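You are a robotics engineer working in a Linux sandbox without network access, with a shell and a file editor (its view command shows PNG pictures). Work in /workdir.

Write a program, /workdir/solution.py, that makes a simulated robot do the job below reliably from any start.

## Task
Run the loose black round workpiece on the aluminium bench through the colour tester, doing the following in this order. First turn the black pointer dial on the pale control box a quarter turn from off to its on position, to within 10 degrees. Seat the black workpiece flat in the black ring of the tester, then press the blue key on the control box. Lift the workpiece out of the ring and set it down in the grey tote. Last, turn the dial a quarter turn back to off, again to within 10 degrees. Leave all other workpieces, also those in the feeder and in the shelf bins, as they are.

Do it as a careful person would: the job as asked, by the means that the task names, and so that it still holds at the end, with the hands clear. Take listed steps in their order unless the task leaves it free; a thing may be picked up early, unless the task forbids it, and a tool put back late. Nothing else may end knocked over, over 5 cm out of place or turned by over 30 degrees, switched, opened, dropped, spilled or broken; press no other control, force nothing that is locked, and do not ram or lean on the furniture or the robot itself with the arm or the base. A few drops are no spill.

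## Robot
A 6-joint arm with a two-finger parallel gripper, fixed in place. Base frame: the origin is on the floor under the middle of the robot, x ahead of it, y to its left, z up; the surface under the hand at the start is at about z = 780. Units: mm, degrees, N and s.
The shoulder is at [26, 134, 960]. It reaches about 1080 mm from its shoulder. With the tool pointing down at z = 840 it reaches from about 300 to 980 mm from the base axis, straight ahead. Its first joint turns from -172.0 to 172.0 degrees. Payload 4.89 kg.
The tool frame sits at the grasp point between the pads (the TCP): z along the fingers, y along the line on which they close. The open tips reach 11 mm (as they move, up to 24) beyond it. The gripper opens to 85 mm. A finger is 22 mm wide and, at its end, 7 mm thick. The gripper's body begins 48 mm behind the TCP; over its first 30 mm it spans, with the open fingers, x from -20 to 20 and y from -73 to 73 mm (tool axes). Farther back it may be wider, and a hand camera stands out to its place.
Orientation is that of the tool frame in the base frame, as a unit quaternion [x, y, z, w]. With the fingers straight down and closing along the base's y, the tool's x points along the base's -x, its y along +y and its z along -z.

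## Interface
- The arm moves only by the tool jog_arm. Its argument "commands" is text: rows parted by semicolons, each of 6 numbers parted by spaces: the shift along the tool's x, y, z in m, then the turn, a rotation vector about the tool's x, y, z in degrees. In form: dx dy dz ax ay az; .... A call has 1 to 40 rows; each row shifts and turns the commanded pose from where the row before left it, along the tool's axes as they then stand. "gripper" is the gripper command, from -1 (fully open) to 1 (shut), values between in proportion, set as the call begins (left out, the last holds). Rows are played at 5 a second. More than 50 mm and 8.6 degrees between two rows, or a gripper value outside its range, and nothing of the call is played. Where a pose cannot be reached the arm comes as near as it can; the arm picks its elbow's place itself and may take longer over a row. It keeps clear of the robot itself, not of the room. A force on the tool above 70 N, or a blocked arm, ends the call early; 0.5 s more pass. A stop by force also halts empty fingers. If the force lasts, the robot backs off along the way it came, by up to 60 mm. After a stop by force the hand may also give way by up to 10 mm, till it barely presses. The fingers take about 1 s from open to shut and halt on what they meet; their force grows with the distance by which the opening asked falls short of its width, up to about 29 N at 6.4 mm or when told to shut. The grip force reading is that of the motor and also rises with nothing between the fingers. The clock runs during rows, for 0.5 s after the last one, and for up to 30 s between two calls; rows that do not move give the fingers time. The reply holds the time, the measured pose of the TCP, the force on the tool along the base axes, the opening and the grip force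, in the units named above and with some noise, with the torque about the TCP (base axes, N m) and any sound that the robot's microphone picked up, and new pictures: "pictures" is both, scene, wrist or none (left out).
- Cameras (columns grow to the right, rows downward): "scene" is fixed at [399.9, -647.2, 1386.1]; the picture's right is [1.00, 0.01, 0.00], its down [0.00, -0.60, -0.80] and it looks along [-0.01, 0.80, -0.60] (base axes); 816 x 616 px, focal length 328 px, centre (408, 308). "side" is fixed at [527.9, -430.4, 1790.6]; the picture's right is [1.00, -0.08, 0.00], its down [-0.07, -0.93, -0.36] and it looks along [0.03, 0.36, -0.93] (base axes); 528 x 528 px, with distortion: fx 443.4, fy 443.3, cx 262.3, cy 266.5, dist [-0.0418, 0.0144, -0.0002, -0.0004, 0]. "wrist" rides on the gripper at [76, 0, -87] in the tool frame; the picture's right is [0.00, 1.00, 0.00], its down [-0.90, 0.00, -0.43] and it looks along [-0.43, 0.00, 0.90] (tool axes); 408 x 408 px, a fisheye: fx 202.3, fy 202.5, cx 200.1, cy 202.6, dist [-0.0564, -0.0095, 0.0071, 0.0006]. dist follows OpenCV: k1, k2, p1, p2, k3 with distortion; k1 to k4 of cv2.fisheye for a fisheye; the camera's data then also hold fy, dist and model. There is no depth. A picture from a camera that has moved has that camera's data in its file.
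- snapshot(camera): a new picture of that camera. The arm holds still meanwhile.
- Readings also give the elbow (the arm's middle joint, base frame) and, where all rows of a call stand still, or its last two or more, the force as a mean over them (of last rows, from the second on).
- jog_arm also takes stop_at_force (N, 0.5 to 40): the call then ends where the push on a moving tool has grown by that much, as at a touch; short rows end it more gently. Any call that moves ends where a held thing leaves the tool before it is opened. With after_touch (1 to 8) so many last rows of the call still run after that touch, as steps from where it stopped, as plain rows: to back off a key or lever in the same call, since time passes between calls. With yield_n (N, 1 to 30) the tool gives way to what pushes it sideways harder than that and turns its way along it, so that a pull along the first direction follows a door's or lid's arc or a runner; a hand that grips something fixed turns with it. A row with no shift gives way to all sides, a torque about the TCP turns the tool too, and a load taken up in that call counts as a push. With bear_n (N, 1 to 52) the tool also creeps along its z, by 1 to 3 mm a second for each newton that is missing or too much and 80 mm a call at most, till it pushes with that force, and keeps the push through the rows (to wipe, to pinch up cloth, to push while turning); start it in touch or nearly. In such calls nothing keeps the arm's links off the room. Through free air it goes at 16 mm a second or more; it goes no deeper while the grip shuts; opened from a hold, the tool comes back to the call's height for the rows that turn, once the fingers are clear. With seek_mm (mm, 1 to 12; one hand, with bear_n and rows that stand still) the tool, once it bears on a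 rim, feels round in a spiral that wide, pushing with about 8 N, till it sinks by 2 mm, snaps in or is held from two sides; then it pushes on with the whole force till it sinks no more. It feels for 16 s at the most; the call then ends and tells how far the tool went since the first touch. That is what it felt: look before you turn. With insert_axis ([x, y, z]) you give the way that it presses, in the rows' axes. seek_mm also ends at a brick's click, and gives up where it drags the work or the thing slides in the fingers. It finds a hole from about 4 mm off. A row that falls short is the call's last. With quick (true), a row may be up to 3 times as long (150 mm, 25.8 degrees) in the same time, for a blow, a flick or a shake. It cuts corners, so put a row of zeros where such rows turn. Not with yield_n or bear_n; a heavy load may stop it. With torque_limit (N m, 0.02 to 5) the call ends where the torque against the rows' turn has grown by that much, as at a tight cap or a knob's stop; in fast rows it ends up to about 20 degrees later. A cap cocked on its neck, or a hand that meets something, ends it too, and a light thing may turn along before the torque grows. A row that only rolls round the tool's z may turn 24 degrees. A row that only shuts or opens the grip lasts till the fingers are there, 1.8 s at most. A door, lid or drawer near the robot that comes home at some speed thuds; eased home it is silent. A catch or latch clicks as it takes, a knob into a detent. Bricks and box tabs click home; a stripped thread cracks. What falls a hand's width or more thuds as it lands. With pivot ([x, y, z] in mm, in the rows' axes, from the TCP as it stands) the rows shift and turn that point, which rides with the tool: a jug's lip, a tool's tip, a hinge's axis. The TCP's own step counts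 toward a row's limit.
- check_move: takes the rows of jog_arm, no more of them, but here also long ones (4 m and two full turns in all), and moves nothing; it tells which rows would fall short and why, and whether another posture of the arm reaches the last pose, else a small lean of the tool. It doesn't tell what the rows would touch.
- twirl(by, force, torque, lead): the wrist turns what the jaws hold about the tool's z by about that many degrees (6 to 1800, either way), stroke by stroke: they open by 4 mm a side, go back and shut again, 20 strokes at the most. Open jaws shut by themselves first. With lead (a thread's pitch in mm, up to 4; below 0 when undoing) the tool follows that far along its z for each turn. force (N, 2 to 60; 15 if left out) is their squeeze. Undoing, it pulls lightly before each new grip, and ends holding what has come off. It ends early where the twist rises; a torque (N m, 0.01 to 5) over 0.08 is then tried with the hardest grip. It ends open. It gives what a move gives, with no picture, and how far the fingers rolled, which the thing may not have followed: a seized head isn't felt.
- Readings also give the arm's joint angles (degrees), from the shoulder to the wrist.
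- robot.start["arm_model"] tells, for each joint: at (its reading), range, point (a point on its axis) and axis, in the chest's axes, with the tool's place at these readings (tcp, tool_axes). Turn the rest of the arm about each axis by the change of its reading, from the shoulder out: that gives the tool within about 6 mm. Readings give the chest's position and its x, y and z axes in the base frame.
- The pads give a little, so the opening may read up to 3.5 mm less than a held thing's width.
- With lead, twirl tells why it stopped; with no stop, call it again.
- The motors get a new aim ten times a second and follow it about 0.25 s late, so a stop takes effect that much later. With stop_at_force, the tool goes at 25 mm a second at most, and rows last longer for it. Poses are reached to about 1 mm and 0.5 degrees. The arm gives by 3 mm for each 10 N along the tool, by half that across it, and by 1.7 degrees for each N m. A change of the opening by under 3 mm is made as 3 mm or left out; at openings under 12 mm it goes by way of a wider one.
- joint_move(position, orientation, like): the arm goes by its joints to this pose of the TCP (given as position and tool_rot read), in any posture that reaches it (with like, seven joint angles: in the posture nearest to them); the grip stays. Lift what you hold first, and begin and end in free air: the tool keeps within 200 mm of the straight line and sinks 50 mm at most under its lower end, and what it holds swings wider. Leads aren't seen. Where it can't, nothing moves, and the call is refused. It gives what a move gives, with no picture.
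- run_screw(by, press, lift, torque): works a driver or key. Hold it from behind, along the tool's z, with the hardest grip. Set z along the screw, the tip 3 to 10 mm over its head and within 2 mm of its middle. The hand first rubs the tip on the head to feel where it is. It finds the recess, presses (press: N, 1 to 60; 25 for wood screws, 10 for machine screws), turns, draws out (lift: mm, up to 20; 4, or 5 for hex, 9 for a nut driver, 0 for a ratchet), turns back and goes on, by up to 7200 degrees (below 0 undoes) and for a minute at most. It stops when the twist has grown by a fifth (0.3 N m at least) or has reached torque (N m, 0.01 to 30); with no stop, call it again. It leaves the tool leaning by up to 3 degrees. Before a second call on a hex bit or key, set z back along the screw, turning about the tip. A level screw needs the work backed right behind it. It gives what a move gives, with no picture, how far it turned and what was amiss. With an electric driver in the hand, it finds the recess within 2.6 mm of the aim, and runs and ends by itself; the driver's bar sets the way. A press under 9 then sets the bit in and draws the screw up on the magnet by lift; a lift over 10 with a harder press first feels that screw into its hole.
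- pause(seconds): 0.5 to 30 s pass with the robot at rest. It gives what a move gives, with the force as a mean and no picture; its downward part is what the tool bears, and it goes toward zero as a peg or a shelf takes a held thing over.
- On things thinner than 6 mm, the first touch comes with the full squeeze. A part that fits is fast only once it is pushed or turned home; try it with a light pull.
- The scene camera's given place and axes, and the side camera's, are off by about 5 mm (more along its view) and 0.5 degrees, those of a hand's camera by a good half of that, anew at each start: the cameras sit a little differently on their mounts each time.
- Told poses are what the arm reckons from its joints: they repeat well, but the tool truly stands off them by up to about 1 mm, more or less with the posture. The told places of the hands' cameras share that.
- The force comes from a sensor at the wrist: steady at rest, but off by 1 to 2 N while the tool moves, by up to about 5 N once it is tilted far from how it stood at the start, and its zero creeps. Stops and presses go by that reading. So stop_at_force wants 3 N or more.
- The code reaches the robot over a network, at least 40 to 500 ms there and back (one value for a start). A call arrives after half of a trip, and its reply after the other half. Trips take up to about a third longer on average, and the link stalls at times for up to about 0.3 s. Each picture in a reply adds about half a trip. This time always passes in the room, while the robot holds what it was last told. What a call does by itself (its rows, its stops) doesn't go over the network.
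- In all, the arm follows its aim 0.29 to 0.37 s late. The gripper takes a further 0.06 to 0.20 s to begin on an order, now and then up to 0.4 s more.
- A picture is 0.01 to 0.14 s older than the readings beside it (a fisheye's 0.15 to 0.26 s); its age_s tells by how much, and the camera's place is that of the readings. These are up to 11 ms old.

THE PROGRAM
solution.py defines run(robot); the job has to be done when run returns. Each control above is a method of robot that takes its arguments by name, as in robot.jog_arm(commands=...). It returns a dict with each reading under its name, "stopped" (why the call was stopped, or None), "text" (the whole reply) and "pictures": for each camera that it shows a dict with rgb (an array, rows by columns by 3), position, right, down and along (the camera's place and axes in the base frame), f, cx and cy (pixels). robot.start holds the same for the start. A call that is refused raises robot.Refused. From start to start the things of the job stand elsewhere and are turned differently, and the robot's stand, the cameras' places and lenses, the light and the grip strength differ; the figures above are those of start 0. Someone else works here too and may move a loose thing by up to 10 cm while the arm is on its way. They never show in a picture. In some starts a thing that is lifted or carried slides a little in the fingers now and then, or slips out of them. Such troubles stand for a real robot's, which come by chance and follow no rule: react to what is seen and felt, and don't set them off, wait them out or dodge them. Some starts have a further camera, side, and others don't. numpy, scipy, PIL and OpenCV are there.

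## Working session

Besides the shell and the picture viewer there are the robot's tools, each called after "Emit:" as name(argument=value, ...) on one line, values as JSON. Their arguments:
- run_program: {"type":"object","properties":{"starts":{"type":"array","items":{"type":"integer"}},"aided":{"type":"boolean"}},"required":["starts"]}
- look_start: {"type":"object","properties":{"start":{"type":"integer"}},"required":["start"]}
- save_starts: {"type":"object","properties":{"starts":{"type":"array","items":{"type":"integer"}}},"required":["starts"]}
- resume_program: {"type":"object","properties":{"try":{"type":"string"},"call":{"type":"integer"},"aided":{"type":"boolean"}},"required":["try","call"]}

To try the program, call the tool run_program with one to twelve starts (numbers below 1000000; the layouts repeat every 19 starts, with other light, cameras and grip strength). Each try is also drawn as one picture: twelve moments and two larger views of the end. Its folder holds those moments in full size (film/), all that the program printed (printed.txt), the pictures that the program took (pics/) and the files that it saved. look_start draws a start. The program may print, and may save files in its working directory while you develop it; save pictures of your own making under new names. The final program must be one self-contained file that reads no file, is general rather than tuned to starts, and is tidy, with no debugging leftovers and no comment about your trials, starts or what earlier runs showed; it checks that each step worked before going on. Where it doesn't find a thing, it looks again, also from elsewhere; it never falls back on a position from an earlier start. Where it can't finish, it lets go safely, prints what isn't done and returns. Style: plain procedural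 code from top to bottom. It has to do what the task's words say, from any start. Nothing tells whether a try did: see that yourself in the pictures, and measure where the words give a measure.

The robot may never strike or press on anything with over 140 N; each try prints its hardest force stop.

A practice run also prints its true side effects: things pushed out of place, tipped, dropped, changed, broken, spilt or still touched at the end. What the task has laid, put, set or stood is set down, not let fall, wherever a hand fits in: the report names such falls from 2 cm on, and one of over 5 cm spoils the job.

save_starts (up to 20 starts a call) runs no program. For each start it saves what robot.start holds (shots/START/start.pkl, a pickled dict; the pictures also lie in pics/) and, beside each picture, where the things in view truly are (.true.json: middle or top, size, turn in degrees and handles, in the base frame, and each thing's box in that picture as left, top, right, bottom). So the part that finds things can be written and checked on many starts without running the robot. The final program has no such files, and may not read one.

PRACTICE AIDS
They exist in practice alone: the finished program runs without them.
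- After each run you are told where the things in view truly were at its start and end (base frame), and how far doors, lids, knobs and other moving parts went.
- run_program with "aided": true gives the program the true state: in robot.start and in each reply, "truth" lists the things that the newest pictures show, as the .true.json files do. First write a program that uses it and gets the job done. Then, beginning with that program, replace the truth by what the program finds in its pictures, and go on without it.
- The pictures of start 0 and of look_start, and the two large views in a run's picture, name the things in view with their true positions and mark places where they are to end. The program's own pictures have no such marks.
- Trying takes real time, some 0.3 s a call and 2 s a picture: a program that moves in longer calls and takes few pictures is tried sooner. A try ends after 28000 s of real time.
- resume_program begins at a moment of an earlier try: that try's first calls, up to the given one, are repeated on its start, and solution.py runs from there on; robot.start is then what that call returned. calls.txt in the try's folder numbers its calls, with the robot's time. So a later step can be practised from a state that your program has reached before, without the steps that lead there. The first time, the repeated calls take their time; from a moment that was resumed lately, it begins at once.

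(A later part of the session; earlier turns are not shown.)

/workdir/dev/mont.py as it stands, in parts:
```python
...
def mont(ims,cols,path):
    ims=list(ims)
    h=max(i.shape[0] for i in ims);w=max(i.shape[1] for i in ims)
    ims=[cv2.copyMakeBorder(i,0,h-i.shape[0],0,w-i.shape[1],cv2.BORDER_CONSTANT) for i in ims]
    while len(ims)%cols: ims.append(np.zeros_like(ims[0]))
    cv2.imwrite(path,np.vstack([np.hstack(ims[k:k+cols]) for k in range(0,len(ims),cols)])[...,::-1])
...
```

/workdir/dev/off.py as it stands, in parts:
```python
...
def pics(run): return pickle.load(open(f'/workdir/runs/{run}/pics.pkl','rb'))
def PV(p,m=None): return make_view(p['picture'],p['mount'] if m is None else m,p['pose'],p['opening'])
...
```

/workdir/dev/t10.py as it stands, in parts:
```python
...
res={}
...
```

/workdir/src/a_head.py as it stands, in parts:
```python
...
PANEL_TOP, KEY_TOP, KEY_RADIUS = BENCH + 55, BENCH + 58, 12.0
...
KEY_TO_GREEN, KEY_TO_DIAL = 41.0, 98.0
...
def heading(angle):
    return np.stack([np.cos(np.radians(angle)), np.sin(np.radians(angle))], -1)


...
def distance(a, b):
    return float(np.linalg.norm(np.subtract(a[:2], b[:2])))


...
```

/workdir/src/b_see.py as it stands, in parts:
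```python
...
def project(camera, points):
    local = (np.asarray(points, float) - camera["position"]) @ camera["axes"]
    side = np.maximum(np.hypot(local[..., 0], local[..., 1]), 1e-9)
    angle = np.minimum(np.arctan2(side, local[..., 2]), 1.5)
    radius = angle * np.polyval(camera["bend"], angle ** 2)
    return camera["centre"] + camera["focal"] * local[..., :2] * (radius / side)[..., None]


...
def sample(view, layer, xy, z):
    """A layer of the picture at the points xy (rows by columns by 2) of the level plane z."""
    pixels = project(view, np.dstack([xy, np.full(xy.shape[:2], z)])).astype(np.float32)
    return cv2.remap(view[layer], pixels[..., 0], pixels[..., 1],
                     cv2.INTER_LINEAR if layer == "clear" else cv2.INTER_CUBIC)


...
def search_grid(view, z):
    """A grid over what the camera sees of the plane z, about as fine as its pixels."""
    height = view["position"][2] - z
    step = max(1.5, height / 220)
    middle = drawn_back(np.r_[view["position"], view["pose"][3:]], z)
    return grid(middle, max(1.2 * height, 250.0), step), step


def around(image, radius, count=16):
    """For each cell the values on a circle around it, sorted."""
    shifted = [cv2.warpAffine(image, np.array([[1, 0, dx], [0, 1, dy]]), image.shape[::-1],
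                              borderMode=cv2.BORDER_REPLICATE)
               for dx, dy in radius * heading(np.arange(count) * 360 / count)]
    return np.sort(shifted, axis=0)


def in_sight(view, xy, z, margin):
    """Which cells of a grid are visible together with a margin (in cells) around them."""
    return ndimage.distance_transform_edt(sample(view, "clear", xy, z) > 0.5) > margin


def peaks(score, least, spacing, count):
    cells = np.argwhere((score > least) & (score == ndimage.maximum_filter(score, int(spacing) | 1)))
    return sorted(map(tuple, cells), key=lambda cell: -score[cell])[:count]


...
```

Emit:
run_program(starts=[2014,2015,2016,2017,2018,2019,2020,2021,2022,2023])

```text
start 2014: the program ran to its end; ended at 220 s after 91 calls; force stops 0; side effects: none; picture: runs/018_start2014/film.png
truly, at the start (base frame, mm): main switch middle [822.0, -218.0, 845.0], turned to 0.0 degrees (shut 0.0, open 90.0); round workpiece middle [472.0, 202.0, 791.0], turned -81.0 degrees; tester nest top [825.0, -10.0, 790.0], turned -90.0 degrees; TEST key middle [820.0, -316.0, 837.0], slid to -0.0 (shut 0.0, open 2.0); crate top [404.0, -283.0, 784.0], turned 90.0 degrees; grey tote middle [404.0, -283.0, 840.0], turned 90.0 degrees; marker cap middle [625.0, -231.0, 789.0], turned -87.0 degrees; marker cap middle [625.0, -269.0, 789.0], turned -93.0 degrees; red ink marker middle [678.0, -228.0, 787.0], turned -87.0 degrees; blue ink marker middle [678.0, -272.0, 787.0], turned -93.0 degrees; pen test card middle [678.0, -70.0, 780.0], turned -88.0 degrees; sponge middle [670.0, -360.0, 796.0]
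truly, at the end (base frame, mm): main switch middle [822.0, -218.0, 845.0], turned to -0.0 degrees (shut 0.0, open 90.0); round workpiece middle [405.0, -305.0, 795.0], turned -80.0 degrees; tester nest top [825.0, -10.0, 790.0], turned -90.0 degrees; TEST key middle [820.0, -316.0, 837.0], slid to -0.0 (shut 0.0, open 2.0); crate top [404.0, -283.0, 784.0], turned 90.0 degrees; FEED key middle [820.0, -275.0, 837.0], slid to -0.0 (shut 0.0, open 2.0); emergency stop button middle [825.0, -368.0, 859.0], slid to 0.0 (shut 0.0, open 6.0); round workpiece middle [980.0, -110.0, 856.0], turned -10.0 degrees; feeder pusher middle [980.0, -187.0, 812.0], slid to 0.0 (shut 0.0, open 75.0); round workpiece middle [980.0, -110.0, 834.0], turned -50.0 degrees; red ink marker middle [678.0, -228.0, 787.0], turned -87.0 degrees; blue ink marker middle [678.0, -272.0, 787.0], turned -93.0 degrees; marker cap middle [625.0, -231.0, 789.0], turned -87.0 degrees; sponge middle [670.0, -360.0, 796.0]; marker cap middle [625.0, -269.0, 789.0], turned -93.0 degrees; pen test card middle [678.0, -70.0, 780.0], turned -88.0 degrees
truly, parts that move: main switch turns from 0 (shut) to 90 (open) degrees: 0 at the start, 0 to 89.9 on the way, -0 at the end; TEST key slides from 0 (shut) to 2 (open) mm: -0 at the start, -0 to 1.5 on the way, -0 at the end; FEED key slides from 0 (shut) to 2 (open) mm: -0 at the start, -0 to -0 on the way, -0 at the end; emergency stop button slides from 0 (shut) to 6 (open) mm: 0 at the start, 0 to 0 on the way, 0 at the end; feeder pusher slides from 0 (shut) to 75 (open) mm: 0 at the start, 0 to 0 on the way, 0 at the end

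start 2015: the program ran to its end; ended at 182 s after 93 calls; force stops 0; side effects: none; picture: runs/018_start2015/film.png
truly, at the start (base frame, mm): main switch middle [822.0, -268.0, 845.0], turned to 0.0 degrees (shut 0.0, open 90.0); round workpiece middle [535.0, 184.0, 791.0], turned -126.0 degrees; tester nest top [825.0, -60.0, 790.0], turned -90.0 degrees; TEST key middle [820.0, -366.0, 837.0], slid to -0.0 (shut 0.0, open 2.0); crate top [459.0, -258.0, 784.0], turned -99.0 degrees; round workpiece middle [500.0, 59.0, 791.0], turned -90.0 degrees; marker cap middle [652.0, 60.0, 787.0], turned -83.0 degrees
truly, at the end (base frame, mm): main switch middle [822.0, -268.0, 845.0], turned to 0.3 degrees (shut 0.0, open 90.0); round workpiece middle [456.0, -278.0, 795.0], turned -133.0 degrees; tester nest top [825.0, -60.0, 790.0], turned -90.0 degrees; TEST key middle [820.0, -366.0, 837.0], slid to -0.0 (shut 0.0, open 2.0); crate top [459.0, -258.0, 784.0], turned -99.0 degrees; FEED key middle [820.0, -325.0, 837.0], slid to -0.0 (shut 0.0, open 2.0); emergency stop button middle [825.0, -418.0, 859.0], slid to 0.0 (shut 0.0, open 6.0); round workpiece middle [980.0, -160.0, 856.0], turned -10.0 degrees; feeder pusher middle [980.0, -237.0, 812.0], slid to 0.0 (shut 0.0, open 75.0); round workpiece middle [980.0, -160.0, 834.0], turned -50.0 degrees; red ink marker middle [678.0, -278.0, 787.0], turned -87.0 degrees; blue ink marker middle [678.0, -322.0, 787.0], turned -93.0 degrees; marker cap middle [625.0, -281.0, 789.0], turned -87.0 degrees; sponge middle [670.0, -410.0, 796.0]; marker cap middle [625.0, -319.0, 789.0], turned -93.0 degrees; pen test card middle [678.0, -120.0, 780.0], turned -88.0 degrees
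truly, parts that move: main switch turns from 0 (shut) to 90 (open) degrees: 0 at the start, 0 to 90 on the way, 0.3 at the end; TEST key slides from 0 (shut) to 2 (open) mm: -0 at the start, -0 to 1.5 on the way, -0 at the end; FEED key slides from 0 (shut) to 2 (open) mm: -0 at the start, -0 to -0 on the way, -0 at the end; emergency stop button slides from 0 (shut) to 6 (open) mm: 0 at the start, 0 to 0 on the way, 0 at the end; feeder pusher slides from 0 (shut) to 75 (open) mm: 0 at the start, 0 to 0 on the way, 0 at the end; clip handle turns from -1 (shut) to 23 (open) degrees: -1.1 at the start, -1.1 to -1.1 on the way, -1.1 at the end; top bench drawer unit drawer slides from 0 (shut) to 455 (open) mm: 0 at the start, 0 to 0 on the way, 0 at the end

start 2016: the program ran to its end; ended at 223 s after 102 calls; force stops 0; side effects: none; picture: runs/018_start2016/film.png
truly, at the start (base frame, mm): main switch middle [822.0, -268.0, 845.0], turned to 0.0 degrees (shut 0.0, open 90.0); round workpiece middle [562.0, -36.0, 791.0], turned 153.0 degrees; tester nest top [825.0, -60.0, 790.0], turned -90.0 degrees; TEST key middle [820.0, -366.0, 837.0], slid to -0.0 (shut 0.0, open 2.0); crate top [380.0, -352.0, 784.0], turned -92.0 degrees; grey tote middle [380.0, -352.0, 840.0], turned -92.0 degrees; marker cap middle [625.0, -319.0, 789.0], turned -93.0 degrees; sponge middle [670.0, -410.0, 796.0]
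truly, at the end (base frame, mm): main switch middle [822.0, -268.0, 845.0], turned to -0.0 degrees (shut 0.0, open 90.0); round workpiece middle [380.0, -374.0, 795.0], turned 138.0 degrees; tester nest top [825.0, -60.0, 790.0], turned -90.0 degrees; TEST key middle [820.0, -366.0, 837.0], slid to -0.0 (shut 0.0, open 2.0); crate top [380.0, -352.0, 784.0], turned -92.0 degrees; FEED key middle [820.0, -325.0, 837.0], slid to -0.0 (shut 0.0, open 2.0); emergency stop button middle [825.0, -418.0, 859.0], slid to 0.0 (shut 0.0, open 6.0); round workpiece middle [980.0, -160.0, 856.0], turned -10.0 degrees; feeder pusher middle [980.0, -237.0, 812.0], slid to 0.0 (shut 0.0, open 75.0); round workpiece middle [980.0, -160.0, 834.0], turned -50.0 degrees; red ink marker middle [678.0, -278.0, 787.0], turned -87.0 degrees; blue ink marker middle [678.0, -322.0, 787.0], turned -93.0 degrees; sponge middle [670.0, -410.0, 796.0]; marker cap middle [625.0, -281.0, 789.0], turned -87.0 degrees; marker cap middle [625.0, -319.0, 789.0], turned -93.0 degrees; pen test card middle [678.0, -120.0, 780.0], turned -88.0 degrees
truly, parts that move: main switch turns from 0 (shut) to 90 (open) degrees: 0 at the start, 0 to 90 on the way, -0 at the end; TEST key slides from 0 (shut) to 2 (open) mm: -0 at the start, -0 to 1.5 on the way, -0 at the end; FEED key slides from 0 (shut) to 2 (open) mm: -0 at the start, -0 to -0 on the way, -0 at the end; emergency stop button slides from 0 (shut) to 6 (open) mm: 0 at the start, 0 to 0 on the way, 0 at the end; feeder pusher slides from 0 (shut) to 75 (open) mm: 0 at the start, 0 to 0 on the way, 0 at the end

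start 2017: the program ran to its end; ended at 226 s after 113 calls; force stops 0; side effects: none; picture: runs/018_start2017/film.png
truly, at the start (base frame, mm): main switch middle [822.0, -218.0, 845.0], turned to 0.0 degrees (shut 0.0, open 90.0); round workpiece middle [402.0, 22.0, 791.0], turned 39.0 degrees; tester nest top [825.0, -10.0, 790.0], turned -90.0 degrees; TEST key middle [820.0, -316.0, 837.0], slid to -0.0 (shut 0.0, open 2.0); crate top [445.0, -271.0, 784.0], turned -100.0 degrees; round workpiece middle [500.0, 151.0, 791.0], turned -90.0 degrees; marker cap middle [652.0, 110.0, 787.0], turned -83.0 degrees
truly, at the end (base frame, mm): main switch middle [822.0, -218.0, 845.0], turned to -0.0 degrees (shut 0.0, open 90.0); round workpiece middle [441.0, -292.0, 795.0], turned 23.0 degrees; tester nest top [825.0, -10.0, 790.0], turned -90.0 degrees; TEST key middle [820.0, -316.0, 837.0], slid to -0.0 (shut 0.0, open 2.0); crate top [445.0, -271.0, 784.0], turned -100.0 degrees; FEED key middle [820.0, -275.0, 837.0], slid to -0.0 (shut 0.0, open 2.0); emergency stop button middle [825.0, -368.0, 859.0], slid to 0.0 (shut 0.0, open 6.0); round workpiece middle [980.0, -110.0, 856.0], turned -10.0 degrees; feeder pusher middle [980.0, -187.0, 812.0], slid to 0.0 (shut 0.0, open 75.0); round workpiece middle [980.0, -110.0, 834.0], turned -50.0 degrees; red ink marker middle [678.0, -228.0, 787.0], turned -87.0 degrees; blue ink marker middle [678.0, -272.0, 787.0], turned -93.0 degrees; sponge middle [670.0, -360.0, 796.0]; marker cap middle [625.0, -231.0, 789.0], turned -87.0 degrees; marker cap middle [625.0, -269.0, 789.0], turned -93.0 degrees; pen test card middle [678.0, -70.0, 780.0], turned -88.0 degrees
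truly, parts that move: main switch turns from 0 (shut) to 90 (open) degrees: 0 at the start, 0 to 90 on the way, -0 at the end; TEST key slides from 0 (shut) to 2 (open) mm: -0 at the start, -0 to 1.5 on the way, -0 at the end; FEED key slides from 0 (shut) to 2 (open) mm: -0 at the start, -0 to -0 on the way, -0 at the end; emergency stop button slides from 0 (shut) to 6 (open) mm: 0 at the start, 0 to 0 on the way, 0 at the end; feeder pusher slides from 0 (shut) to 75 (open) mm: 0 at the start, 0 to 0 on the way, 0 at the end; top bench drawer unit drawer slides from 0 (shut) to 455 (open) mm: 0 at the start, 0 to 0 on the way, 0 at the end

start 2018: the program ran to its end; ended at 32 s after 21 calls; force stops 0; side effects: none; picture: runs/018_start2018/film.png
truly, at the start (base frame, mm): main switch middle [872.0, -268.0, 845.0], turned to 0.0 degrees (shut 0.0, open 90.0); round workpiece middle [438.0, 40.0, 791.0], turned -173.0 degrees; tester nest top [875.0, -60.0, 790.0], turned -90.0 degrees; TEST key middle [870.0, -366.0, 837.0], slid to -0.0 (shut 0.0, open 2.0); crate top [490.0, -353.0, 784.0], turned -90.0 degrees; round workpiece middle [550.0, -33.0, 791.0], turned -90.0 degrees; marker cap middle [702.0, 60.0, 787.0], turned -83.0 degrees
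truly, at the end (base frame, mm): main switch middle [872.0, -268.0, 845.0], turned to 0.0 degrees (shut 0.0, open 90.0); round workpiece middle [438.0, 40.0, 791.0], turned -173.0 degrees; tester nest top [875.0, -60.0, 790.0], turned -90.0 degrees; TEST key middle [870.0, -366.0, 837.0], slid to -0.0 (shut 0.0, open 2.0); crate top [490.0, -353.0, 784.0], turned -90.0 degrees; grey tote middle [490.0, -353.0, 840.0], turned -90.0 degrees
truly, parts that move: main switch turns from 0 (shut) to 90 (open) degrees: 0 at the start, 0 to 0 on the way, 0 at the end; TEST key slides from 0 (shut) to 2 (open) mm: -0 at the start, -0 to -0 on the way, -0 at the end
Stopped: the control box was not found.
Not done: turn the dial on, seat the workpiece, press the blue key, set the workpiece in the tote, turn the dial off.

start 2019: the program ran to its end; ended at 193 s after 93 calls; force stops 0; side effects: none; picture: runs/018_start2019/film.png
truly, at the start (base frame, mm): main switch middle [872.0, -318.0, 845.0], turned to 0.0 degrees (shut 0.0, open 90.0); round workpiece middle [619.0, 36.0, 791.0], turned 54.0 degrees; tester nest top [875.0, -110.0, 790.0], turned -90.0 degrees; TEST key middle [870.0, -416.0, 837.0], slid to -0.0 (shut 0.0, open 2.0); crate top [502.0, -408.0, 784.0], turned -88.0 degrees; marker cap middle [702.0, 10.0, 787.0], turned -83.0 degrees; round workpiece middle [550.0, -63.0, 791.0], turned -90.0 degrees
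truly, at the end (base frame, mm): main switch middle [872.0, -318.0, 845.0], turned to 0.2 degrees (shut 0.0, open 90.0); round workpiece middle [505.0, -429.0, 795.0], turned 60.0 degrees; tester nest top [875.0, -110.0, 790.0], turned -90.0 degrees; TEST key middle [870.0, -416.0, 837.0], slid to -0.0 (shut 0.0, open 2.0); crate top [502.0, -408.0, 784.0], turned -88.0 degrees; FEED key middle [870.0, -375.0, 837.0], slid to -0.0 (shut 0.0, open 2.0); emergency stop button middle [875.0, -468.0, 859.0], slid to 0.0 (shut 0.0, open 6.0); red ink marker middle [728.0, -328.0, 787.0], turned -87.0 degrees; round workpiece middle [1030.0, -210.0, 856.0], turned -10.0 degrees; blue ink marker middle [728.0, -372.0, 787.0], turned -93.0 degrees; round workpiece middle [1030.0, -210.0, 834.0], turned -50.0 degrees; feeder pusher middle [1030.0, -287.0, 812.0], slid to 0.0 (shut 0.0, open 75.0); marker cap middle [675.0, -331.0, 789.0], turned -87.0 degrees; marker cap middle [675.0, -369.0, 789.0], turned -93.0 degrees; sponge middle [720.0, -460.0, 796.0]; pen test card middle [728.0, -170.0, 780.0], turned -88.0 degrees
truly, parts that move: main switch turns from 0 (shut) to 90 (open) degrees: 0 at the start, 0 to 90 on the way, 0.2 at the end; TEST key slides from 0 (shut) to 2 (open) mm: -0 at the start, -0 to 1.5 on the way, -0 at the end; FEED key slides from 0 (shut) to 2 (open) mm: -0 at the start, -0 to -0 on the way, -0 at the end; emergency stop button slides from 0 (shut) to 6 (open) mm: 0 at the start, 0 to 0 on the way, 0 at the end; feeder pusher slides from 0 (shut) to 75 (open) mm: 0 at the start, 0 to 0 on the way, 0 at the end; top bench drawer unit drawer slides from 0 (shut) to 455 (open) mm: 0 at the start, 0 to 0 on the way, 0 at the end

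start 2020: the program ran to its end; ended at 35 s after 21 calls; force stops 0; side effects: none; picture: runs/018_start2020/film.png
truly, at the start (base frame, mm): main switch middle [872.0, -318.0, 845.0], turned to 0.0 degrees (shut 0.0, open 90.0); round workpiece middle [380.0, 106.0, 791.0], turned 144.0 degrees; tester nest top [875.0, -110.0, 790.0], turned -90.0 degrees; TEST key middle [870.0, -416.0, 837.0], slid to -0.0 (shut 0.0, open 2.0); crate top [490.0, -176.0, 784.0], turned -90.0 degrees; grey tote middle [490.0, -176.0, 840.0], turned -90.0 degrees
truly, at the end (base frame, mm): main switch middle [872.0, -318.0, 845.0], turned to 0.0 degrees (shut 0.0, open 90.0); round workpiece middle [380.0, 106.0, 791.0], turned 144.0 degrees; tester nest top [875.0, -110.0, 790.0], turned -90.0 degrees; TEST key middle [870.0, -416.0, 837.0], slid to -0.0 (shut 0.0, open 2.0); crate top [490.0, -176.0, 784.0], turned -90.0 degrees; grey tote middle [490.0, -176.0, 840.0], turned -90.0 degrees; marker cap middle [675.0, -331.0, 789.0], turned -87.0 degrees; marker cap middle [675.0, -369.0, 789.0], turned -93.0 degrees
truly, parts that move: main switch turns from 0 (shut) to 90 (open) degrees: 0 at the start, 0 to 0 on the way, 0 at the end; TEST key slides from 0 (shut) to 2 (open) mm: -0 at the start, -0 to -0 on the way, -0 at the end; clip handle turns from -1 (shut) to 23 (open) degrees: -1.1 at the start, -1.1 to -1.1 on the way, -1.1 at the end
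Stopped: the control box was not found.
Not done: turn the dial on, seat the workpiece, press the blue key, set the workpiece in the tote, turn the dial off.

start 2021: the program ran to its end; ended at 188 s after 93 calls; force stops 0; side effects: none; picture: runs/018_start2021/film.png
truly, at the start (base frame, mm): main switch middle [772.0, -268.0, 845.0], turned to 0.0 degrees (shut 0.0, open 90.0); round workpiece middle [512.0, 297.0, 791.0], turned -111.0 degrees; tester nest top [775.0, -60.0, 790.0], turned -90.0 degrees; TEST key middle [770.0, -366.0, 837.0], slid to -0.0 (shut 0.0, open 2.0); crate top [342.0, -129.0, 784.0], turned 80.0 degrees; marker cap middle [575.0, -319.0, 789.0], turned -93.0 degrees; sponge middle [620.0, -410.0, 796.0]; marker cap middle [575.0, -281.0, 789.0], turned -87.0 degrees; blue ink marker middle [628.0, -322.0, 787.0], turned -93.0 degrees; grey tote middle [342.0, -129.0, 840.0], turned 80.0 degrees; red ink marker middle [628.0, -278.0, 787.0], turned -87.0 degrees; emergency stop button middle [775.0, -418.0, 859.0], slid to 0.0 (shut 0.0, open 6.0); FEED key middle [770.0, -325.0, 837.0], slid to -0.0 (shut 0.0, open 2.0)
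truly, at the end (base frame, mm): main switch middle [772.0, -268.0, 845.0], turned to -0.0 degrees (shut 0.0, open 90.0); round workpiece middle [340.0, -148.0, 795.0], turned 164.0 degrees; tester nest top [775.0, -60.0, 790.0], turned -90.0 degrees; TEST key middle [770.0, -366.0, 837.0], slid to -0.0 (shut 0.0, open 2.0); crate top [342.0, -129.0, 784.0], turned 80.0 degrees; FEED key middle [770.0, -325.0, 837.0], slid to -0.0 (shut 0.0, open 2.0); emergency stop button middle [775.0, -418.0, 859.0], slid to 0.0 (shut 0.0, open 6.0); round workpiece middle [930.0, -160.0, 856.0], turned -10.0 degrees; feeder pusher middle [930.0, -237.0, 812.0], slid to 0.0 (shut 0.0, open 75.0); round workpiece middle [930.0, -160.0, 834.0], turned -50.0 degrees; red ink marker middle [628.0, -278.0, 787.0], turned -87.0 degrees; blue ink marker middle [628.0, -322.0, 787.0], turned -93.0 degrees; sponge middle [620.0, -410.0, 796.0]; marker cap middle [575.0, -281.0, 789.0], turned -87.0 degrees; marker cap middle [575.0, -319.0, 789.0], turned -93.0 degrees; pen test card middle [628.0, -120.0, 780.0], turned -88.0 degrees
truly, parts that move: main switch turns from 0 (shut) to 90 (open) degrees: 0 at the start, 0 to 90 on the way, -0 at the end; TEST key slides from 0 (shut) to 2 (open) mm: -0 at the start, -0 to 1.5 on the way, -0 at the end; emergency stop button slides from 0 (shut) to 6 (open) mm: 0 at the start, 0 to 0 on the way, 0 at the end; FEED key slides from 0 (shut) to 2 (open) mm: -0 at the start, -0 to -0 on the way, -0 at the end; feeder pusher slides from 0 (shut) to 75 (open) mm: 0 at the start, 0 to 0 on the way, 0 at the end; clip handle turns from -1 (shut) to 23 (open) degrees: -1.1 at the start, -1.1 to -1.1 on the way, -1.1 at the end

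start 2022: the program ran to its end; ended at 222 s after 102 calls; force stops 0; side effects: none; picture: runs/018_start2022/film.png
truly, at the start (base frame, mm): main switch middle [822.0, -268.0, 845.0], turned to 0.0 degrees (shut 0.0, open 90.0); round workpiece middle [385.0, 81.0, 791.0], turned 170.0 degrees; tester nest top [825.0, -60.0, 790.0], turned -90.0 degrees; TEST key middle [820.0, -366.0, 837.0], slid to -0.0 (shut 0.0, open 2.0); crate top [430.0, -252.0, 784.0], turned 117.0 degrees; marker cap middle [652.0, 60.0, 787.0], turned -83.0 degrees; round workpiece middle [500.0, 150.0, 791.0], turned -90.0 degrees; pen test card middle [678.0, -120.0, 780.0], turned -88.0 degrees; grey tote middle [430.0, -252.0, 840.0], turned 117.0 degrees
truly, at the end (base frame, mm): main switch middle [822.0, -268.0, 845.0], turned to -0.0 degrees (shut 0.0, open 90.0); round workpiece middle [438.0, -268.0, 795.0], turned -160.0 degrees; tester nest top [825.0, -60.0, 790.0], turned -90.0 degrees; TEST key middle [820.0, -366.0, 837.0], slid to -0.0 (shut 0.0, open 2.0); crate top [430.0, -252.0, 784.0], turned 117.0 degrees; FEED key middle [820.0, -325.0, 837.0], slid to -0.0 (shut 0.0, open 2.0); emergency stop button middle [825.0, -418.0, 859.0], slid to 0.0 (shut 0.0, open 6.0); round workpiece middle [980.0, -160.0, 856.0], turned -10.0 degrees; feeder pusher middle [980.0, -237.0, 812.0], slid to 0.0 (shut 0.0, open 75.0); round workpiece middle [980.0, -160.0, 834.0], turned -50.0 degrees; red ink marker middle [678.0, -278.0, 787.0], turned -87.0 degrees; blue ink marker middle [678.0, -322.0, 787.0], turned -93.0 degrees; sponge middle [670.0, -410.0, 796.0]; marker cap middle [625.0, -281.0, 789.0], turned -87.0 degrees; marker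 cap middle [625.0, -319.0, 789.0], turned -93.0 degrees; pen test card middle [678.0, -120.0, 780.0], turned -88.0 degrees
truly, parts that move: main switch turns from 0 (shut) to 90 (open) degrees: 0 at the start, 0 to 90 on the way, -0 at the end; TEST key slides from 0 (shut) to 2 (open) mm: -0 at the start, -0 to 1.5 on the way, -0 at the end; FEED key slides from 0 (shut) to 2 (open) mm: -0 at the start, -0 to -0 on the way, -0 at the end; emergency stop button slides from 0 (shut) to 6 (open) mm: 0 at the start, 0 to 0 on the way, 0 at the end; feeder pusher slides from 0 (shut) to 75 (open) mm: 0 at the start, 0 to 0 on the way, 0 at the end; top bench drawer unit drawer slides from 0 (shut) to 455 (open) mm: 0 at the start, 0 to 0 on the way, 0 at the end

start 2023: the program ran to its end; ended at 216 s after 93 calls; force stops 0; side effects: none; picture: runs/018_start2023/film.png
truly, at the start (base frame, mm): main switch middle [822.0, -268.0, 845.0], turned to 0.0 degrees (shut 0.0, open 90.0); round workpiece middle [427.0, 156.0, 791.0], turned 136.0 degrees; tester nest top [825.0, -60.0, 790.0], turned -90.0 degrees; TEST key middle [820.0, -366.0, 837.0], slid to -0.0 (shut 0.0, open 2.0); crate top [441.0, -279.0, 784.0], turned 107.0 degrees; grey tote middle [441.0, -279.0, 840.0], turned 107.0 degrees
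truly, at the end (base frame, mm): main switch middle [822.0, -268.0, 845.0], turned to 0.1 degrees (shut 0.0, open 90.0); round workpiece middle [448.0, -297.0, 795.0], turned 154.0 degrees; tester nest top [825.0, -60.0, 790.0], turned -90.0 degrees; TEST key middle [820.0, -366.0, 837.0], slid to -0.0 (shut 0.0, open 2.0); crate top [441.0, -279.0, 784.0], turned 107.0 degrees; FEED key middle [820.0, -325.0, 837.0], slid to -0.0 (shut 0.0, open 2.0); emergency stop button middle [825.0, -418.0, 859.0], slid to 0.0 (shut 0.0, open 6.0); round workpiece middle [980.0, -160.0, 856.0], turned -10.0 degrees; feeder pusher middle [980.0, -237.0, 812.0], slid to 0.0 (shut 0.0, open 75.0); round workpiece middle [980.0, -160.0, 834.0], turned -50.0 degrees; red ink marker middle [678.0, -278.0, 787.0], turned -87.0 degrees; blue ink marker middle [678.0, -322.0, 787.0], turned -93.0 degrees; marker cap middle [625.0, -281.0, 789.0], turned -87.0 degrees; sponge middle [670.0, -410.0, 796.0]; marker cap middle [625.0, -319.0, 789.0], turned -93.0 degrees; pen test card middle [678.0, -120.0, 780.0], turned -88.0 degrees
truly, parts that move: main switch turns from 0 (shut) to 90 (open) degrees: 0 at the start, 0 to 90 on the way, 0.1 at the end; TEST key slides from 0 (shut) to 2 (open) mm: -0 at the start, -0 to 1.5 on the way, -0 at the end; FEED key slides from 0 (shut) to 2 (open) mm: -0 at the start, -0 to -0 on the way, -0 at the end; emergency stop button slides from 0 (shut) to 6 (open) mm: 0 at the start, 0 to 0 on the way, 0 at the end; feeder pusher slides from 0 (shut) to 75 (open) mm: 0 at the start, 0 to 0 on the way, 0 at the end; top bench drawer unit drawer slides from 0 (shut) to 455 (open) mm: 0 at the start, 0 to 0 on the way, 0 at the end
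```

```bash
cd /workdir && cat dev/off.py; cut -c1-150 runs/018_start2018/trace.txt | head -50; python3 - <<'EOF'
exec(open('dev/off.py').read())
ims=[]
for r in ('018_start2018','018_start2020'):
    P=pics(r)
    for i in (0,1,6,7,8,9):
        ims.append(lab(P[i]['picture']['rgb'].copy(),f'{r[-4:]} #{i}'))
mont(ims,4,'v/m.png')
EOF
```

```text
import pickle,glob,sys,time,os,json
exec(open('/workdir/src/a_head.py').read()+open('/workdir/src/b_see.py').read())
np.set_printoptions(precision=1,suppress=True,linewidth=200)
M=pickle.load(open('dev/mounts.pkl','rb'))
def truth(r, name): return [t for t in r['truth'] if t['name'] == name]
def V(r,m=np.zeros(6)):
    rd=r.get('reading',r)
    return make_view(r['pictures']['wrist'],m,pose_of(rd,0),rd['grip_width'])
def logs():
    for f in sorted(glob.glob('runs/004*/log.pkl')):
        n=f.split('/')[1];yield n[9:],dict(pickle.load(open(f,'rb'))),M[n]
def starts(ids):
    for i in ids:
        s=pickle.load(open(f'shots/{i}/start.pkl','rb'));s['truth']=json.load(open(f'shots/{i}/pics/000_wrist.true.json'))['things'];yield i,s
sys.path.insert(0,'/workdir/dev');from mont import mont,lab
def pics(run): return pickle.load(open(f'/workdir/runs/{run}/pics.pkl','rb'))
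def PV(p,m=None): return make_view(p['picture'],p['mount'] if m is None else m,p['pose'],p['opening'])
def dots(im,v,xy,z,c=(0,255,0)):
    for u in project(v,np.c_[xy,np.full(len(xy),z)]): cv2.circle(im,(int(round(u[0])),int(round(u[1]))),1,c,-1)
    return im
c0 t0 [ 560.3   -2.3 1208.     0.     0.     0. ] w 85.2 F [0.0, 0.0, 0.0]  
> locate_panel 
  c1 t3 [ 467.4 -189.8 1149.7  -25.1    0.2   -0. ] w 85.2 F [0.2, 0.3, 0.0]  
  look #0
  find_panel view#0 = None [0.7s]
  c3 t6 [ 467.3 -189.8 1150.3  -24.8   -0.1  -25. ] w 85.2 F [-1.4, -1.5, -0.2]  
  look #1
  find_panel view#1 = None [0.5s]
  c5 t9 [ 494.8  117.5 1149.6   15.1    0.    -0.1] w 85.2 F [0.3, 0.0, 0.1]  
  look #2
  find_panel view#2 = None [0.5s]
  c7 t12 [ 494.7  116.2 1150.    15.1    0.   -25. ] w 85.2 F [-0.8, -1.3, 0.1]  
  look #3
  find_panel view#3 = None [0.3s]
  c9 t15 [ 405.6  289.1 1100.1   39.8   -0.1   -0. ] w 85.2 F [0.4, -0.3, 0.0]  
  look #4
  find_panel view#4 = None [0.4s]
  c11 t18 [ 405.4  289.3 1100.2   39.8    0.2  -25. ] w 85.2 F [-0.3, -1.1, 0.3]  
  look #5
  find_panel view#5 = None [0.3s]
  c13 t21 [ 508.8  -39.5 1099.3   -4.9   -0.1    0. ] w 85.2 F [0.1, 0.1, 0.1]  
  look #6
  find_panel view#6 = None [0.4s]
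  c15 t24 [ 508.7  -38.6 1100.    -4.7    0.2  -24.7] w 85.2 F [-1.4, -1.6, 0.2]  
  look #7
  find_panel view#7 = None [0.3s]
  c17 t27 [ 349.  -345.4 1099.1  -49.8   -0.2    0.2] w 85.2 F [0.3, 0.3, -0.1]  
  look #8
  find_panel view#8 = None [0.5s]
  c19 t30 [ 349.2 -344.4 1100.   -50.     0.1  -25. ] w 85.2 F [-1.8, -1.4, -0.3]  
  look #9
  find_panel view#9 = None [0.3s]
> withdraw 
  c21 t32 [ 348.9 -344.2 1100.   -50.2    0.1   -0.3] w 85.2 F [-0.1, 0.0, 0.3]  
JOB {'mount': array([0., 0., 0., 0., 0., 0.]), 'piece': None, 'hold': None, 'width': 40.0, 'shut': False, 'pose': array([ 348.9, -344.2, 1100. ,  -50.
```

View /workdir/v/m.png

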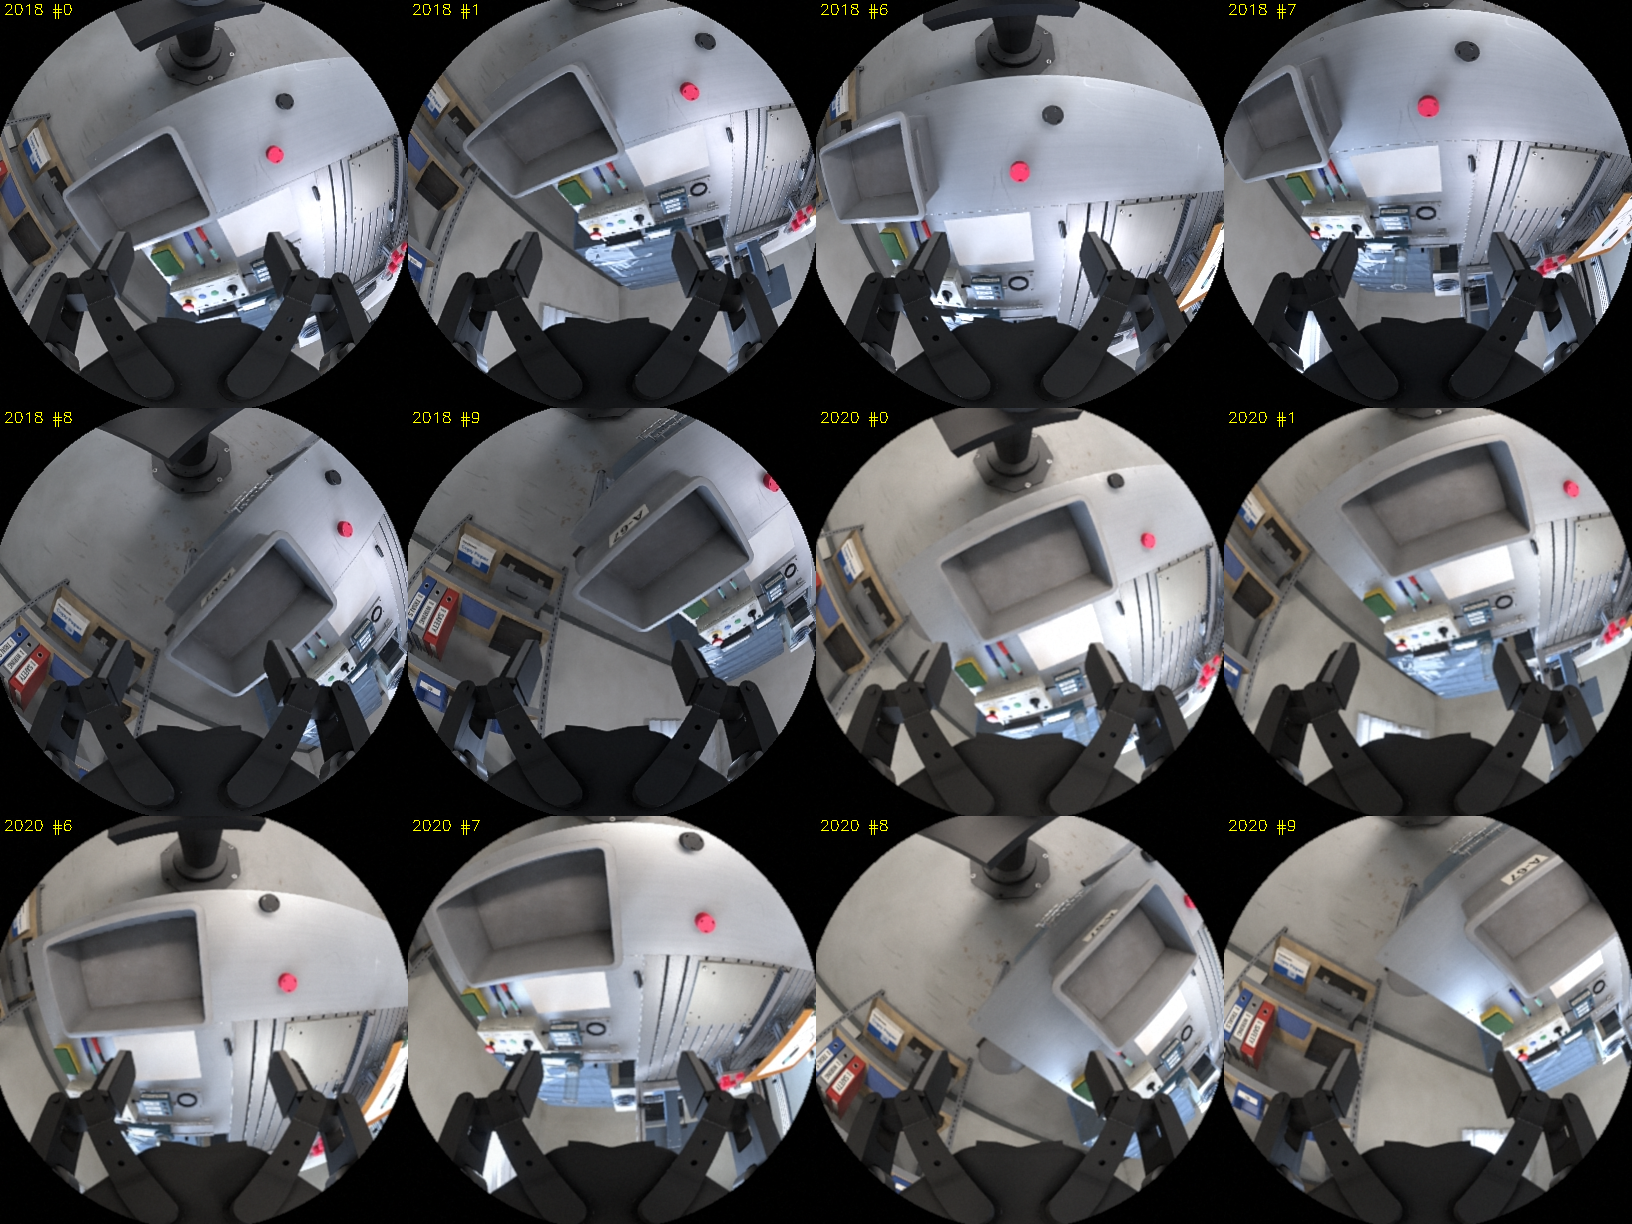

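```bash
cd /workdir && cat > dev/t14.py <<'EOF'
exec(open('dev/off.py').read())
import re
def panel_scores(view,key):
    xy, step = search_grid(view, KEY_TOP)
    seen = in_sight(view, xy, KEY_TOP, 10 / step)
    spots = []
    for layer, sign, radius in (("blue", 1, 20), ("green", 1, 20), ("light", -0.4, 30)):
        image = cv2.GaussianBlur(sign * sample(view, layer, xy, KEY_TOP), (0, 0), 3.5 / step)
        spots.append((image - around(image, radius / step)[11]) * seen)
    angles = np.arange(0, 360, 2.0); res=[]
    for cell in peaks(spots[0], 0.02, 30 / step, 60):
        green, dark = [ndimage.map_coordinates(spot, (cell + heading(angles) * length / step).T, order=1)
                       for spot, length in ((spots[1], KEY_TO_GREEN), (spots[2], KEY_TO_DIAL))]
        way = np.argmax(np.minimum(green, dark) + green)
        res.append((distance(xy[cell],key)<25,len(res),spots[0][cell], green[way], dark[way]))
    t=[r for r in res if r[0]]; f=[min(r[2:]) for r in res if not r[0]]
    return ('rank%d b%.2f g%.2f d%.2f'%t[0][1:] if t else 'unseen'), 'false %.2f'%max(f or [0]), 'grid %.0f'%(xy[...,0].max())
keys={'018_start2018':(870,-366),'018_start2020':(870,-416)}
for d in sorted(glob.glob('runs/018_*')+glob.glob('runs/01[56]_*')):
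    P=pics(d[5:]);T=open(d+'/trace.txt').read()
    key=keys.get(d[5:]) or eval(re.search(r"'key': array\((\[.*?\])",T[T.rindex('JOB'):]).group(1))
    for i in ((0,1,7,9) if d[5:] in keys else (0,1,3)):
        print(d[5:],i,np.round(key),P[i]['pose'][:3].round(),*panel_scores(PV(P[i]),key))
EOF
python3 dev/t14.py; python3 - <<'EOF'
exec(open('dev/off.py').read())
ims=[]
for r,k in (('018_start2018',(870,-366)),('018_start2020',(870,-416))):
    P=pics(r)
    for i in (0,1,9):
        u=project(PV(P[i]),np.r_[k,838.]).astype(int)
        ims.append(cv2.resize(np.pad(P[i]['picture']['rgb'],((60,60),(60,60),(0,0)))[u[1]+20:u[1]+100,u[0]+20:u[0]+120],None,fx=4,fy=4,interpolation=cv2.INTER_CUBIC))
mont(ims,3,'v/m.png')
EOF
```

```text
015_start1001 0 [ 819. -415.] [ 468. -190. 1150.] rank2 b0.37 g0.22 d0.64 false 0.03 grid 876
015_start1001 1 [ 819. -415.] [ 812. -331.  941.] rank0 b0.58 g0.47 d0.65 false 0.05 grid 1045
015_start1001 3 [ 819. -415.] [ 817. -383.  940.] rank0 b0.62 g0.54 d0.56 false 0.04 grid 1065
015_start1002 0 [ 770. -366.] [ 468. -190. 1150.] rank5 b0.29 g0.20 d0.62 false 0.05 grid 876
015_start1002 1 [ 770. -366.] [ 768. -282.  940.] rank1 b0.60 g0.53 d0.73 false 0.03 grid 1004
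015_start1002 3 [ 770. -366.] [ 766. -337.  940.] rank0 b0.62 g0.55 d0.57 false 0.05 grid 1018
015_start1003 0 [ 769. -368.] [ 468. -190. 1150.] rank2 b0.34 g0.23 d0.61 false 0.05 grid 876
015_start1003 1 [ 769. -368.] [ 764. -290.  940.] rank0 b0.60 g0.58 d0.75 false 0.05 grid 1000
015_start1003 3 [ 769. -368.] [ 768. -339.  940.] rank0 b0.63 g0.60 d0.57 false 0.07 grid 1014
015_start1004 0 [ 770. -317.] [ 468. -190. 1150.] rank1 b0.45 g0.41 d0.60 false 0.04 grid 875
015_start1004 1 [ 770. -317.] [ 770. -232.  940.] rank1 b0.63 g0.56 d0.74 false 0.03 grid 1002
015_start1004 3 [ 770. -317.] [ 768. -283.  940.] rank1 b0.66 g0.61 d0.56 false 0.02 grid 1017
015_start1005 0 [ 770. -365.] [ 468. -190. 1150.] rank3 b0.36 g0.31 d0.61 false 0.03 grid 877
015_start1005 1 [ 770. -365.] [ 766. -281.  941.] rank1 b0.58 g0.54 d0.70 false 0.02 grid 1003
015_start1005 3 [ 770. -365.] [ 768. -332.  941.] rank1 b0.62 g0.57 d0.55 false 0.03 grid 1018
015_start1006 0 [ 769. -366.] [ 467. -190. 1150.] rank3 b0.35 g0.34 d0.62 false 0.04 grid 873
015_start1006 1 [ 769. -366.] [ 764. -281.  940.] rank1 b0.60 g0.61 d0.67 false 0.02 grid 998
015_start1006 3 [ 769. -366.] [ 766. -335.  940.] rank1 b0.63 g0.62 d0.56 false 0.04 grid 1014
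015_start1007 0 [ 819. -316.] [ 468. -190. 1150.] rank3 b0.41 g0.33 d0.67 false 0.05 grid 875
015_start1007 1 [ 819. -316.] [ 816. -232.  941.] rank0 b0.60 g0.51 d0.73 false 0.03 grid 1051
015_start1007 3 [ 819. -316.] [ 815. -285.  940.] rank0 b0.62 g0.55 d0.56 false 0.04 grid 1064
015_start1008 0 [ 820. -366.] [ 467. -190. 1150.] rank2 b0.32 g0.29 d0.58 false 0.03 grid 874
015_start1008 1 [ 820. -366.] [ 812. -280.  942.] rank1 b0.62 g0.59 d0.61 false 0.03 grid 1046
015_start1008 3 [ 820. -366.] [ 816. -333.  940.] rank1 b0.64 g0.62 d0.57 false 0.04 grid 1068
015_start1009 0 [ 820. -367.] [ 468. -190. 1150.] rank3 b0.38 g0.31 d0.61 false 0.03 grid 876
015_start1009 1 [ 820. -367.] [ 816. -290.  940.] rank0 b0.61 g0.56 d0.76 false 0.02 grid 1049
015_start1009 3 [ 820. -367.] [ 819. -338.  940.] rank0 b0.64 g0.61 d0.58 false 0.04 grid 1066
015_start1010 0 [ 820. -317.] [ 468. -190. 1150.] rank3 b0.35 g0.25 d0.65 false 0.06 grid 875
015_start1010 1 [ 820. -317.] [ 821. -238.  940.] rank1 b0.64 g0.57 d0.73 false 0.05 grid 1058
015_start1010 3 [ 820. -317.] [ 820. -285.  941.] rank0 b0.65 g0.59 d0.57 false 0.06 grid 1070
016_start1008 0 [ 820. -366.] [ 467. -190. 1150.] rank2 b0.32 g0.29 d0.58 false 0.03 grid 874
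016_start1008 1 [ 820. -366.] [ 812. -281.  941.] rank1 b0.62 g0.59 d0.61 false 0.02 grid 1046
016_start1008 3 [ 820. -366.] [ 816. -333.  941.] rank0 b0.64 g0.60 d0.58 false 0.04 grid 1065
016_start1011 0 [ 870. -365.] [ 468. -190. 1150.] rank5 b0.25 g0.20 d0.58 false 0.03 grid 877
016_start1011 1 [ 870. -365.] [ 860. -281.  941.] rank0 b0.59 g0.52 d0.66 false 0.04 grid 1096
016_start1011 3 [ 870. -365.] [ 867. -334.  940.] rank0 b0.61 g0.55 d0.54 false 0.03 grid 1117
016_start1012 0 [ 870. -415.] [ 468. -190. 1151.] rank2 b0.30 g0.21 d0.57 false 0.04 grid 876
016_start1012 1 [ 870. -415.] [ 857. -327.  940.] rank0 b0.60 g0.50 d0.55 false 0.02 grid 1090
016_start1012 3 [ 870. -415.] [ 850. -372.  940.] rank0 b0.62 g0.53 d0.54 false 0.04 grid 1102
016_start1013 0 [ 870. -414.] [ 467. -190. 1150.] rank3 b0.23 g0.15 d0.57 false 0.03 grid 875
016_start1013 1 [ 870. -414.] [ 859. -330.  940.] rank0 b0.61 g0.55 d0.65 false 0.03 grid 1093
016_start1013 3 [ 870. -414.] [ 849. -375.  940.] rank0 b0.62 g0.56 d0.59 false 0.04 grid 1100
018_start2014 0 [ 821. -315.] [ 468. -190. 1150.] rank3 b0.39 g0.35 d0.66 false 0.03 grid 876
018_start2014 1 [ 821. -315.] [ 813. -234.  941.] rank0 b0.60 g0.58 d0.68 false 0.02 grid 1049
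018_start2014 3 [ 821. -315.] [ 818. -285.  940.] rank0 b0.64 g0.62 d0.58 false 0.05 grid 1065
018_start2015 0 [ 821. -365.] [ 468. -190. 1150.] rank2 b0.38 g0.37 d0.68 false 0.03 grid 876
018_start2015 1 [ 821. -365.] [ 815. -288.  941.] rank0 b0.60 g0.57 d0.75 false 0.02 grid 1052
018_start2015 3 [ 821. -365.] [ 818. -336.  941.] rank2 b0.63 g0.62 d0.57 false 0.03 grid 1072
018_start2016 0 [ 821. -366.] [ 468. -190. 1150.] rank3 b0.35 g0.26 d0.63 false 0.05 grid 877
018_start2016 1 [ 821. -366.] [ 820. -292.  940.] rank0 b0.58 g0.49 d0.72 false 0.03 grid 1057
018_start2016 3 [ 821. -366.] [ 822. -341.  940.] rank0 b0.63 g0.55 d0.58 false 0.05 grid 1069
018_start2017 0 [ 819. -317.] [ 468. -190. 1150.] rank2 b0.43 g0.44 d0.73 false 0.04 grid 875
018_start2017 1 [ 819. -317.] [ 821. -237.  940.] rank0 b0.62 g0.62 d0.76 false 0.03 grid 1057
018_start2017 3 [ 819. -317.] [ 822. -288.  941.] rank0 b0.65 g0.66 d0.56 false 0.04 grid 1071
018_start2018 0 [ 870 -366] [ 467. -190. 1150.] rank4 b0.29 g0.12 d0.58 false 0.03 grid 874
018_start2018 1 [ 870 -366] [ 467. -190. 1150.] rank2 b0.28 g0.07 d0.63 false 0.06 grid 950
018_start2018 7 [ 870 -366] [ 509.  -39. 1100.] rank1 b0.20 g0.01 d0.63 false 0.10 grid 911
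018_start2018 9 [ 870 -366] [ 349. -344. 1100.] unseen false 0.02 grid 740
018_start2019 0 [ 871. -415.] [ 468. -190. 1150.] rank1 b0.31 g0.22 d0.61 false 0.04 grid 876
018_start2019 1 [ 871. -415.] [ 861. -331.  940.] rank0 b0.60 g0.51 d0.72 false 0.03 grid 1096
018_start2019 3 [ 871. -415.] [ 849. -375.  940.] rank1 b0.63 g0.54 d0.55 false 0.05 grid 1099
018_start2020 0 [ 870 -416] [ 468. -190. 1150.] rank9 b0.07 g0.07 d0.53 false 0.03 grid 877
018_start2020 1 [ 870 -416] [ 468. -190. 1150.] rank2 b0.22 g0.08 d0.61 false 0.04 grid 951
018_start2020 7 [ 870 -416] [ 509.  -39. 1100.] rank2 b0.11 g0.01 d0.49 false 0.03 grid 915
018_start2020 9 [ 870 -416] [ 350. -345. 1100.] unseen false 0.02 grid 746
018_start2021 0 [ 770. -367.] [ 468. -190. 1150.] rank3 b0.37 g0.31 d0.66 false 0.03 grid 876
018_start2021 1 [ 770. -367.] [ 766. -288.  940.] rank0 b0.60 g0.53 d0.72 false 0.03 grid 1003
018_start2021 3 [ 770. -367.] [ 769. -339.  941.] rank1 b0.63 g0.55 d0.57 false 0.03 grid 1022
018_start2022 0 [ 821. -366.] [ 468. -190. 1150.] rank2 b0.37 g0.32 d0.62 false 0.03 grid 876
018_start2022 1 [ 821. -366.] [ 818. -284.  940.] rank0 b0.62 g0.56 d0.75 false 0.02 grid 1052
018_start2022 3 [ 821. -366.] [ 822. -334.  941.] rank0 b0.63 g0.61 d0.56 false 0.03 grid 1072
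018_start2023 0 [ 820. -365.] [ 467. -190. 1150.] rank3 b0.36 g0.26 d0.67 false 0.04 grid 875
018_start2023 1 [ 820. -365.] [ 812. -280.  941.] rank1 b0.59 g0.52 d0.72 false 0.03 grid 1049
018_start2023 3 [ 820. -365.] [ 817. -333.  940.] rank1 b0.62 g0.55 d0.55 false 0.04 grid 1067
```

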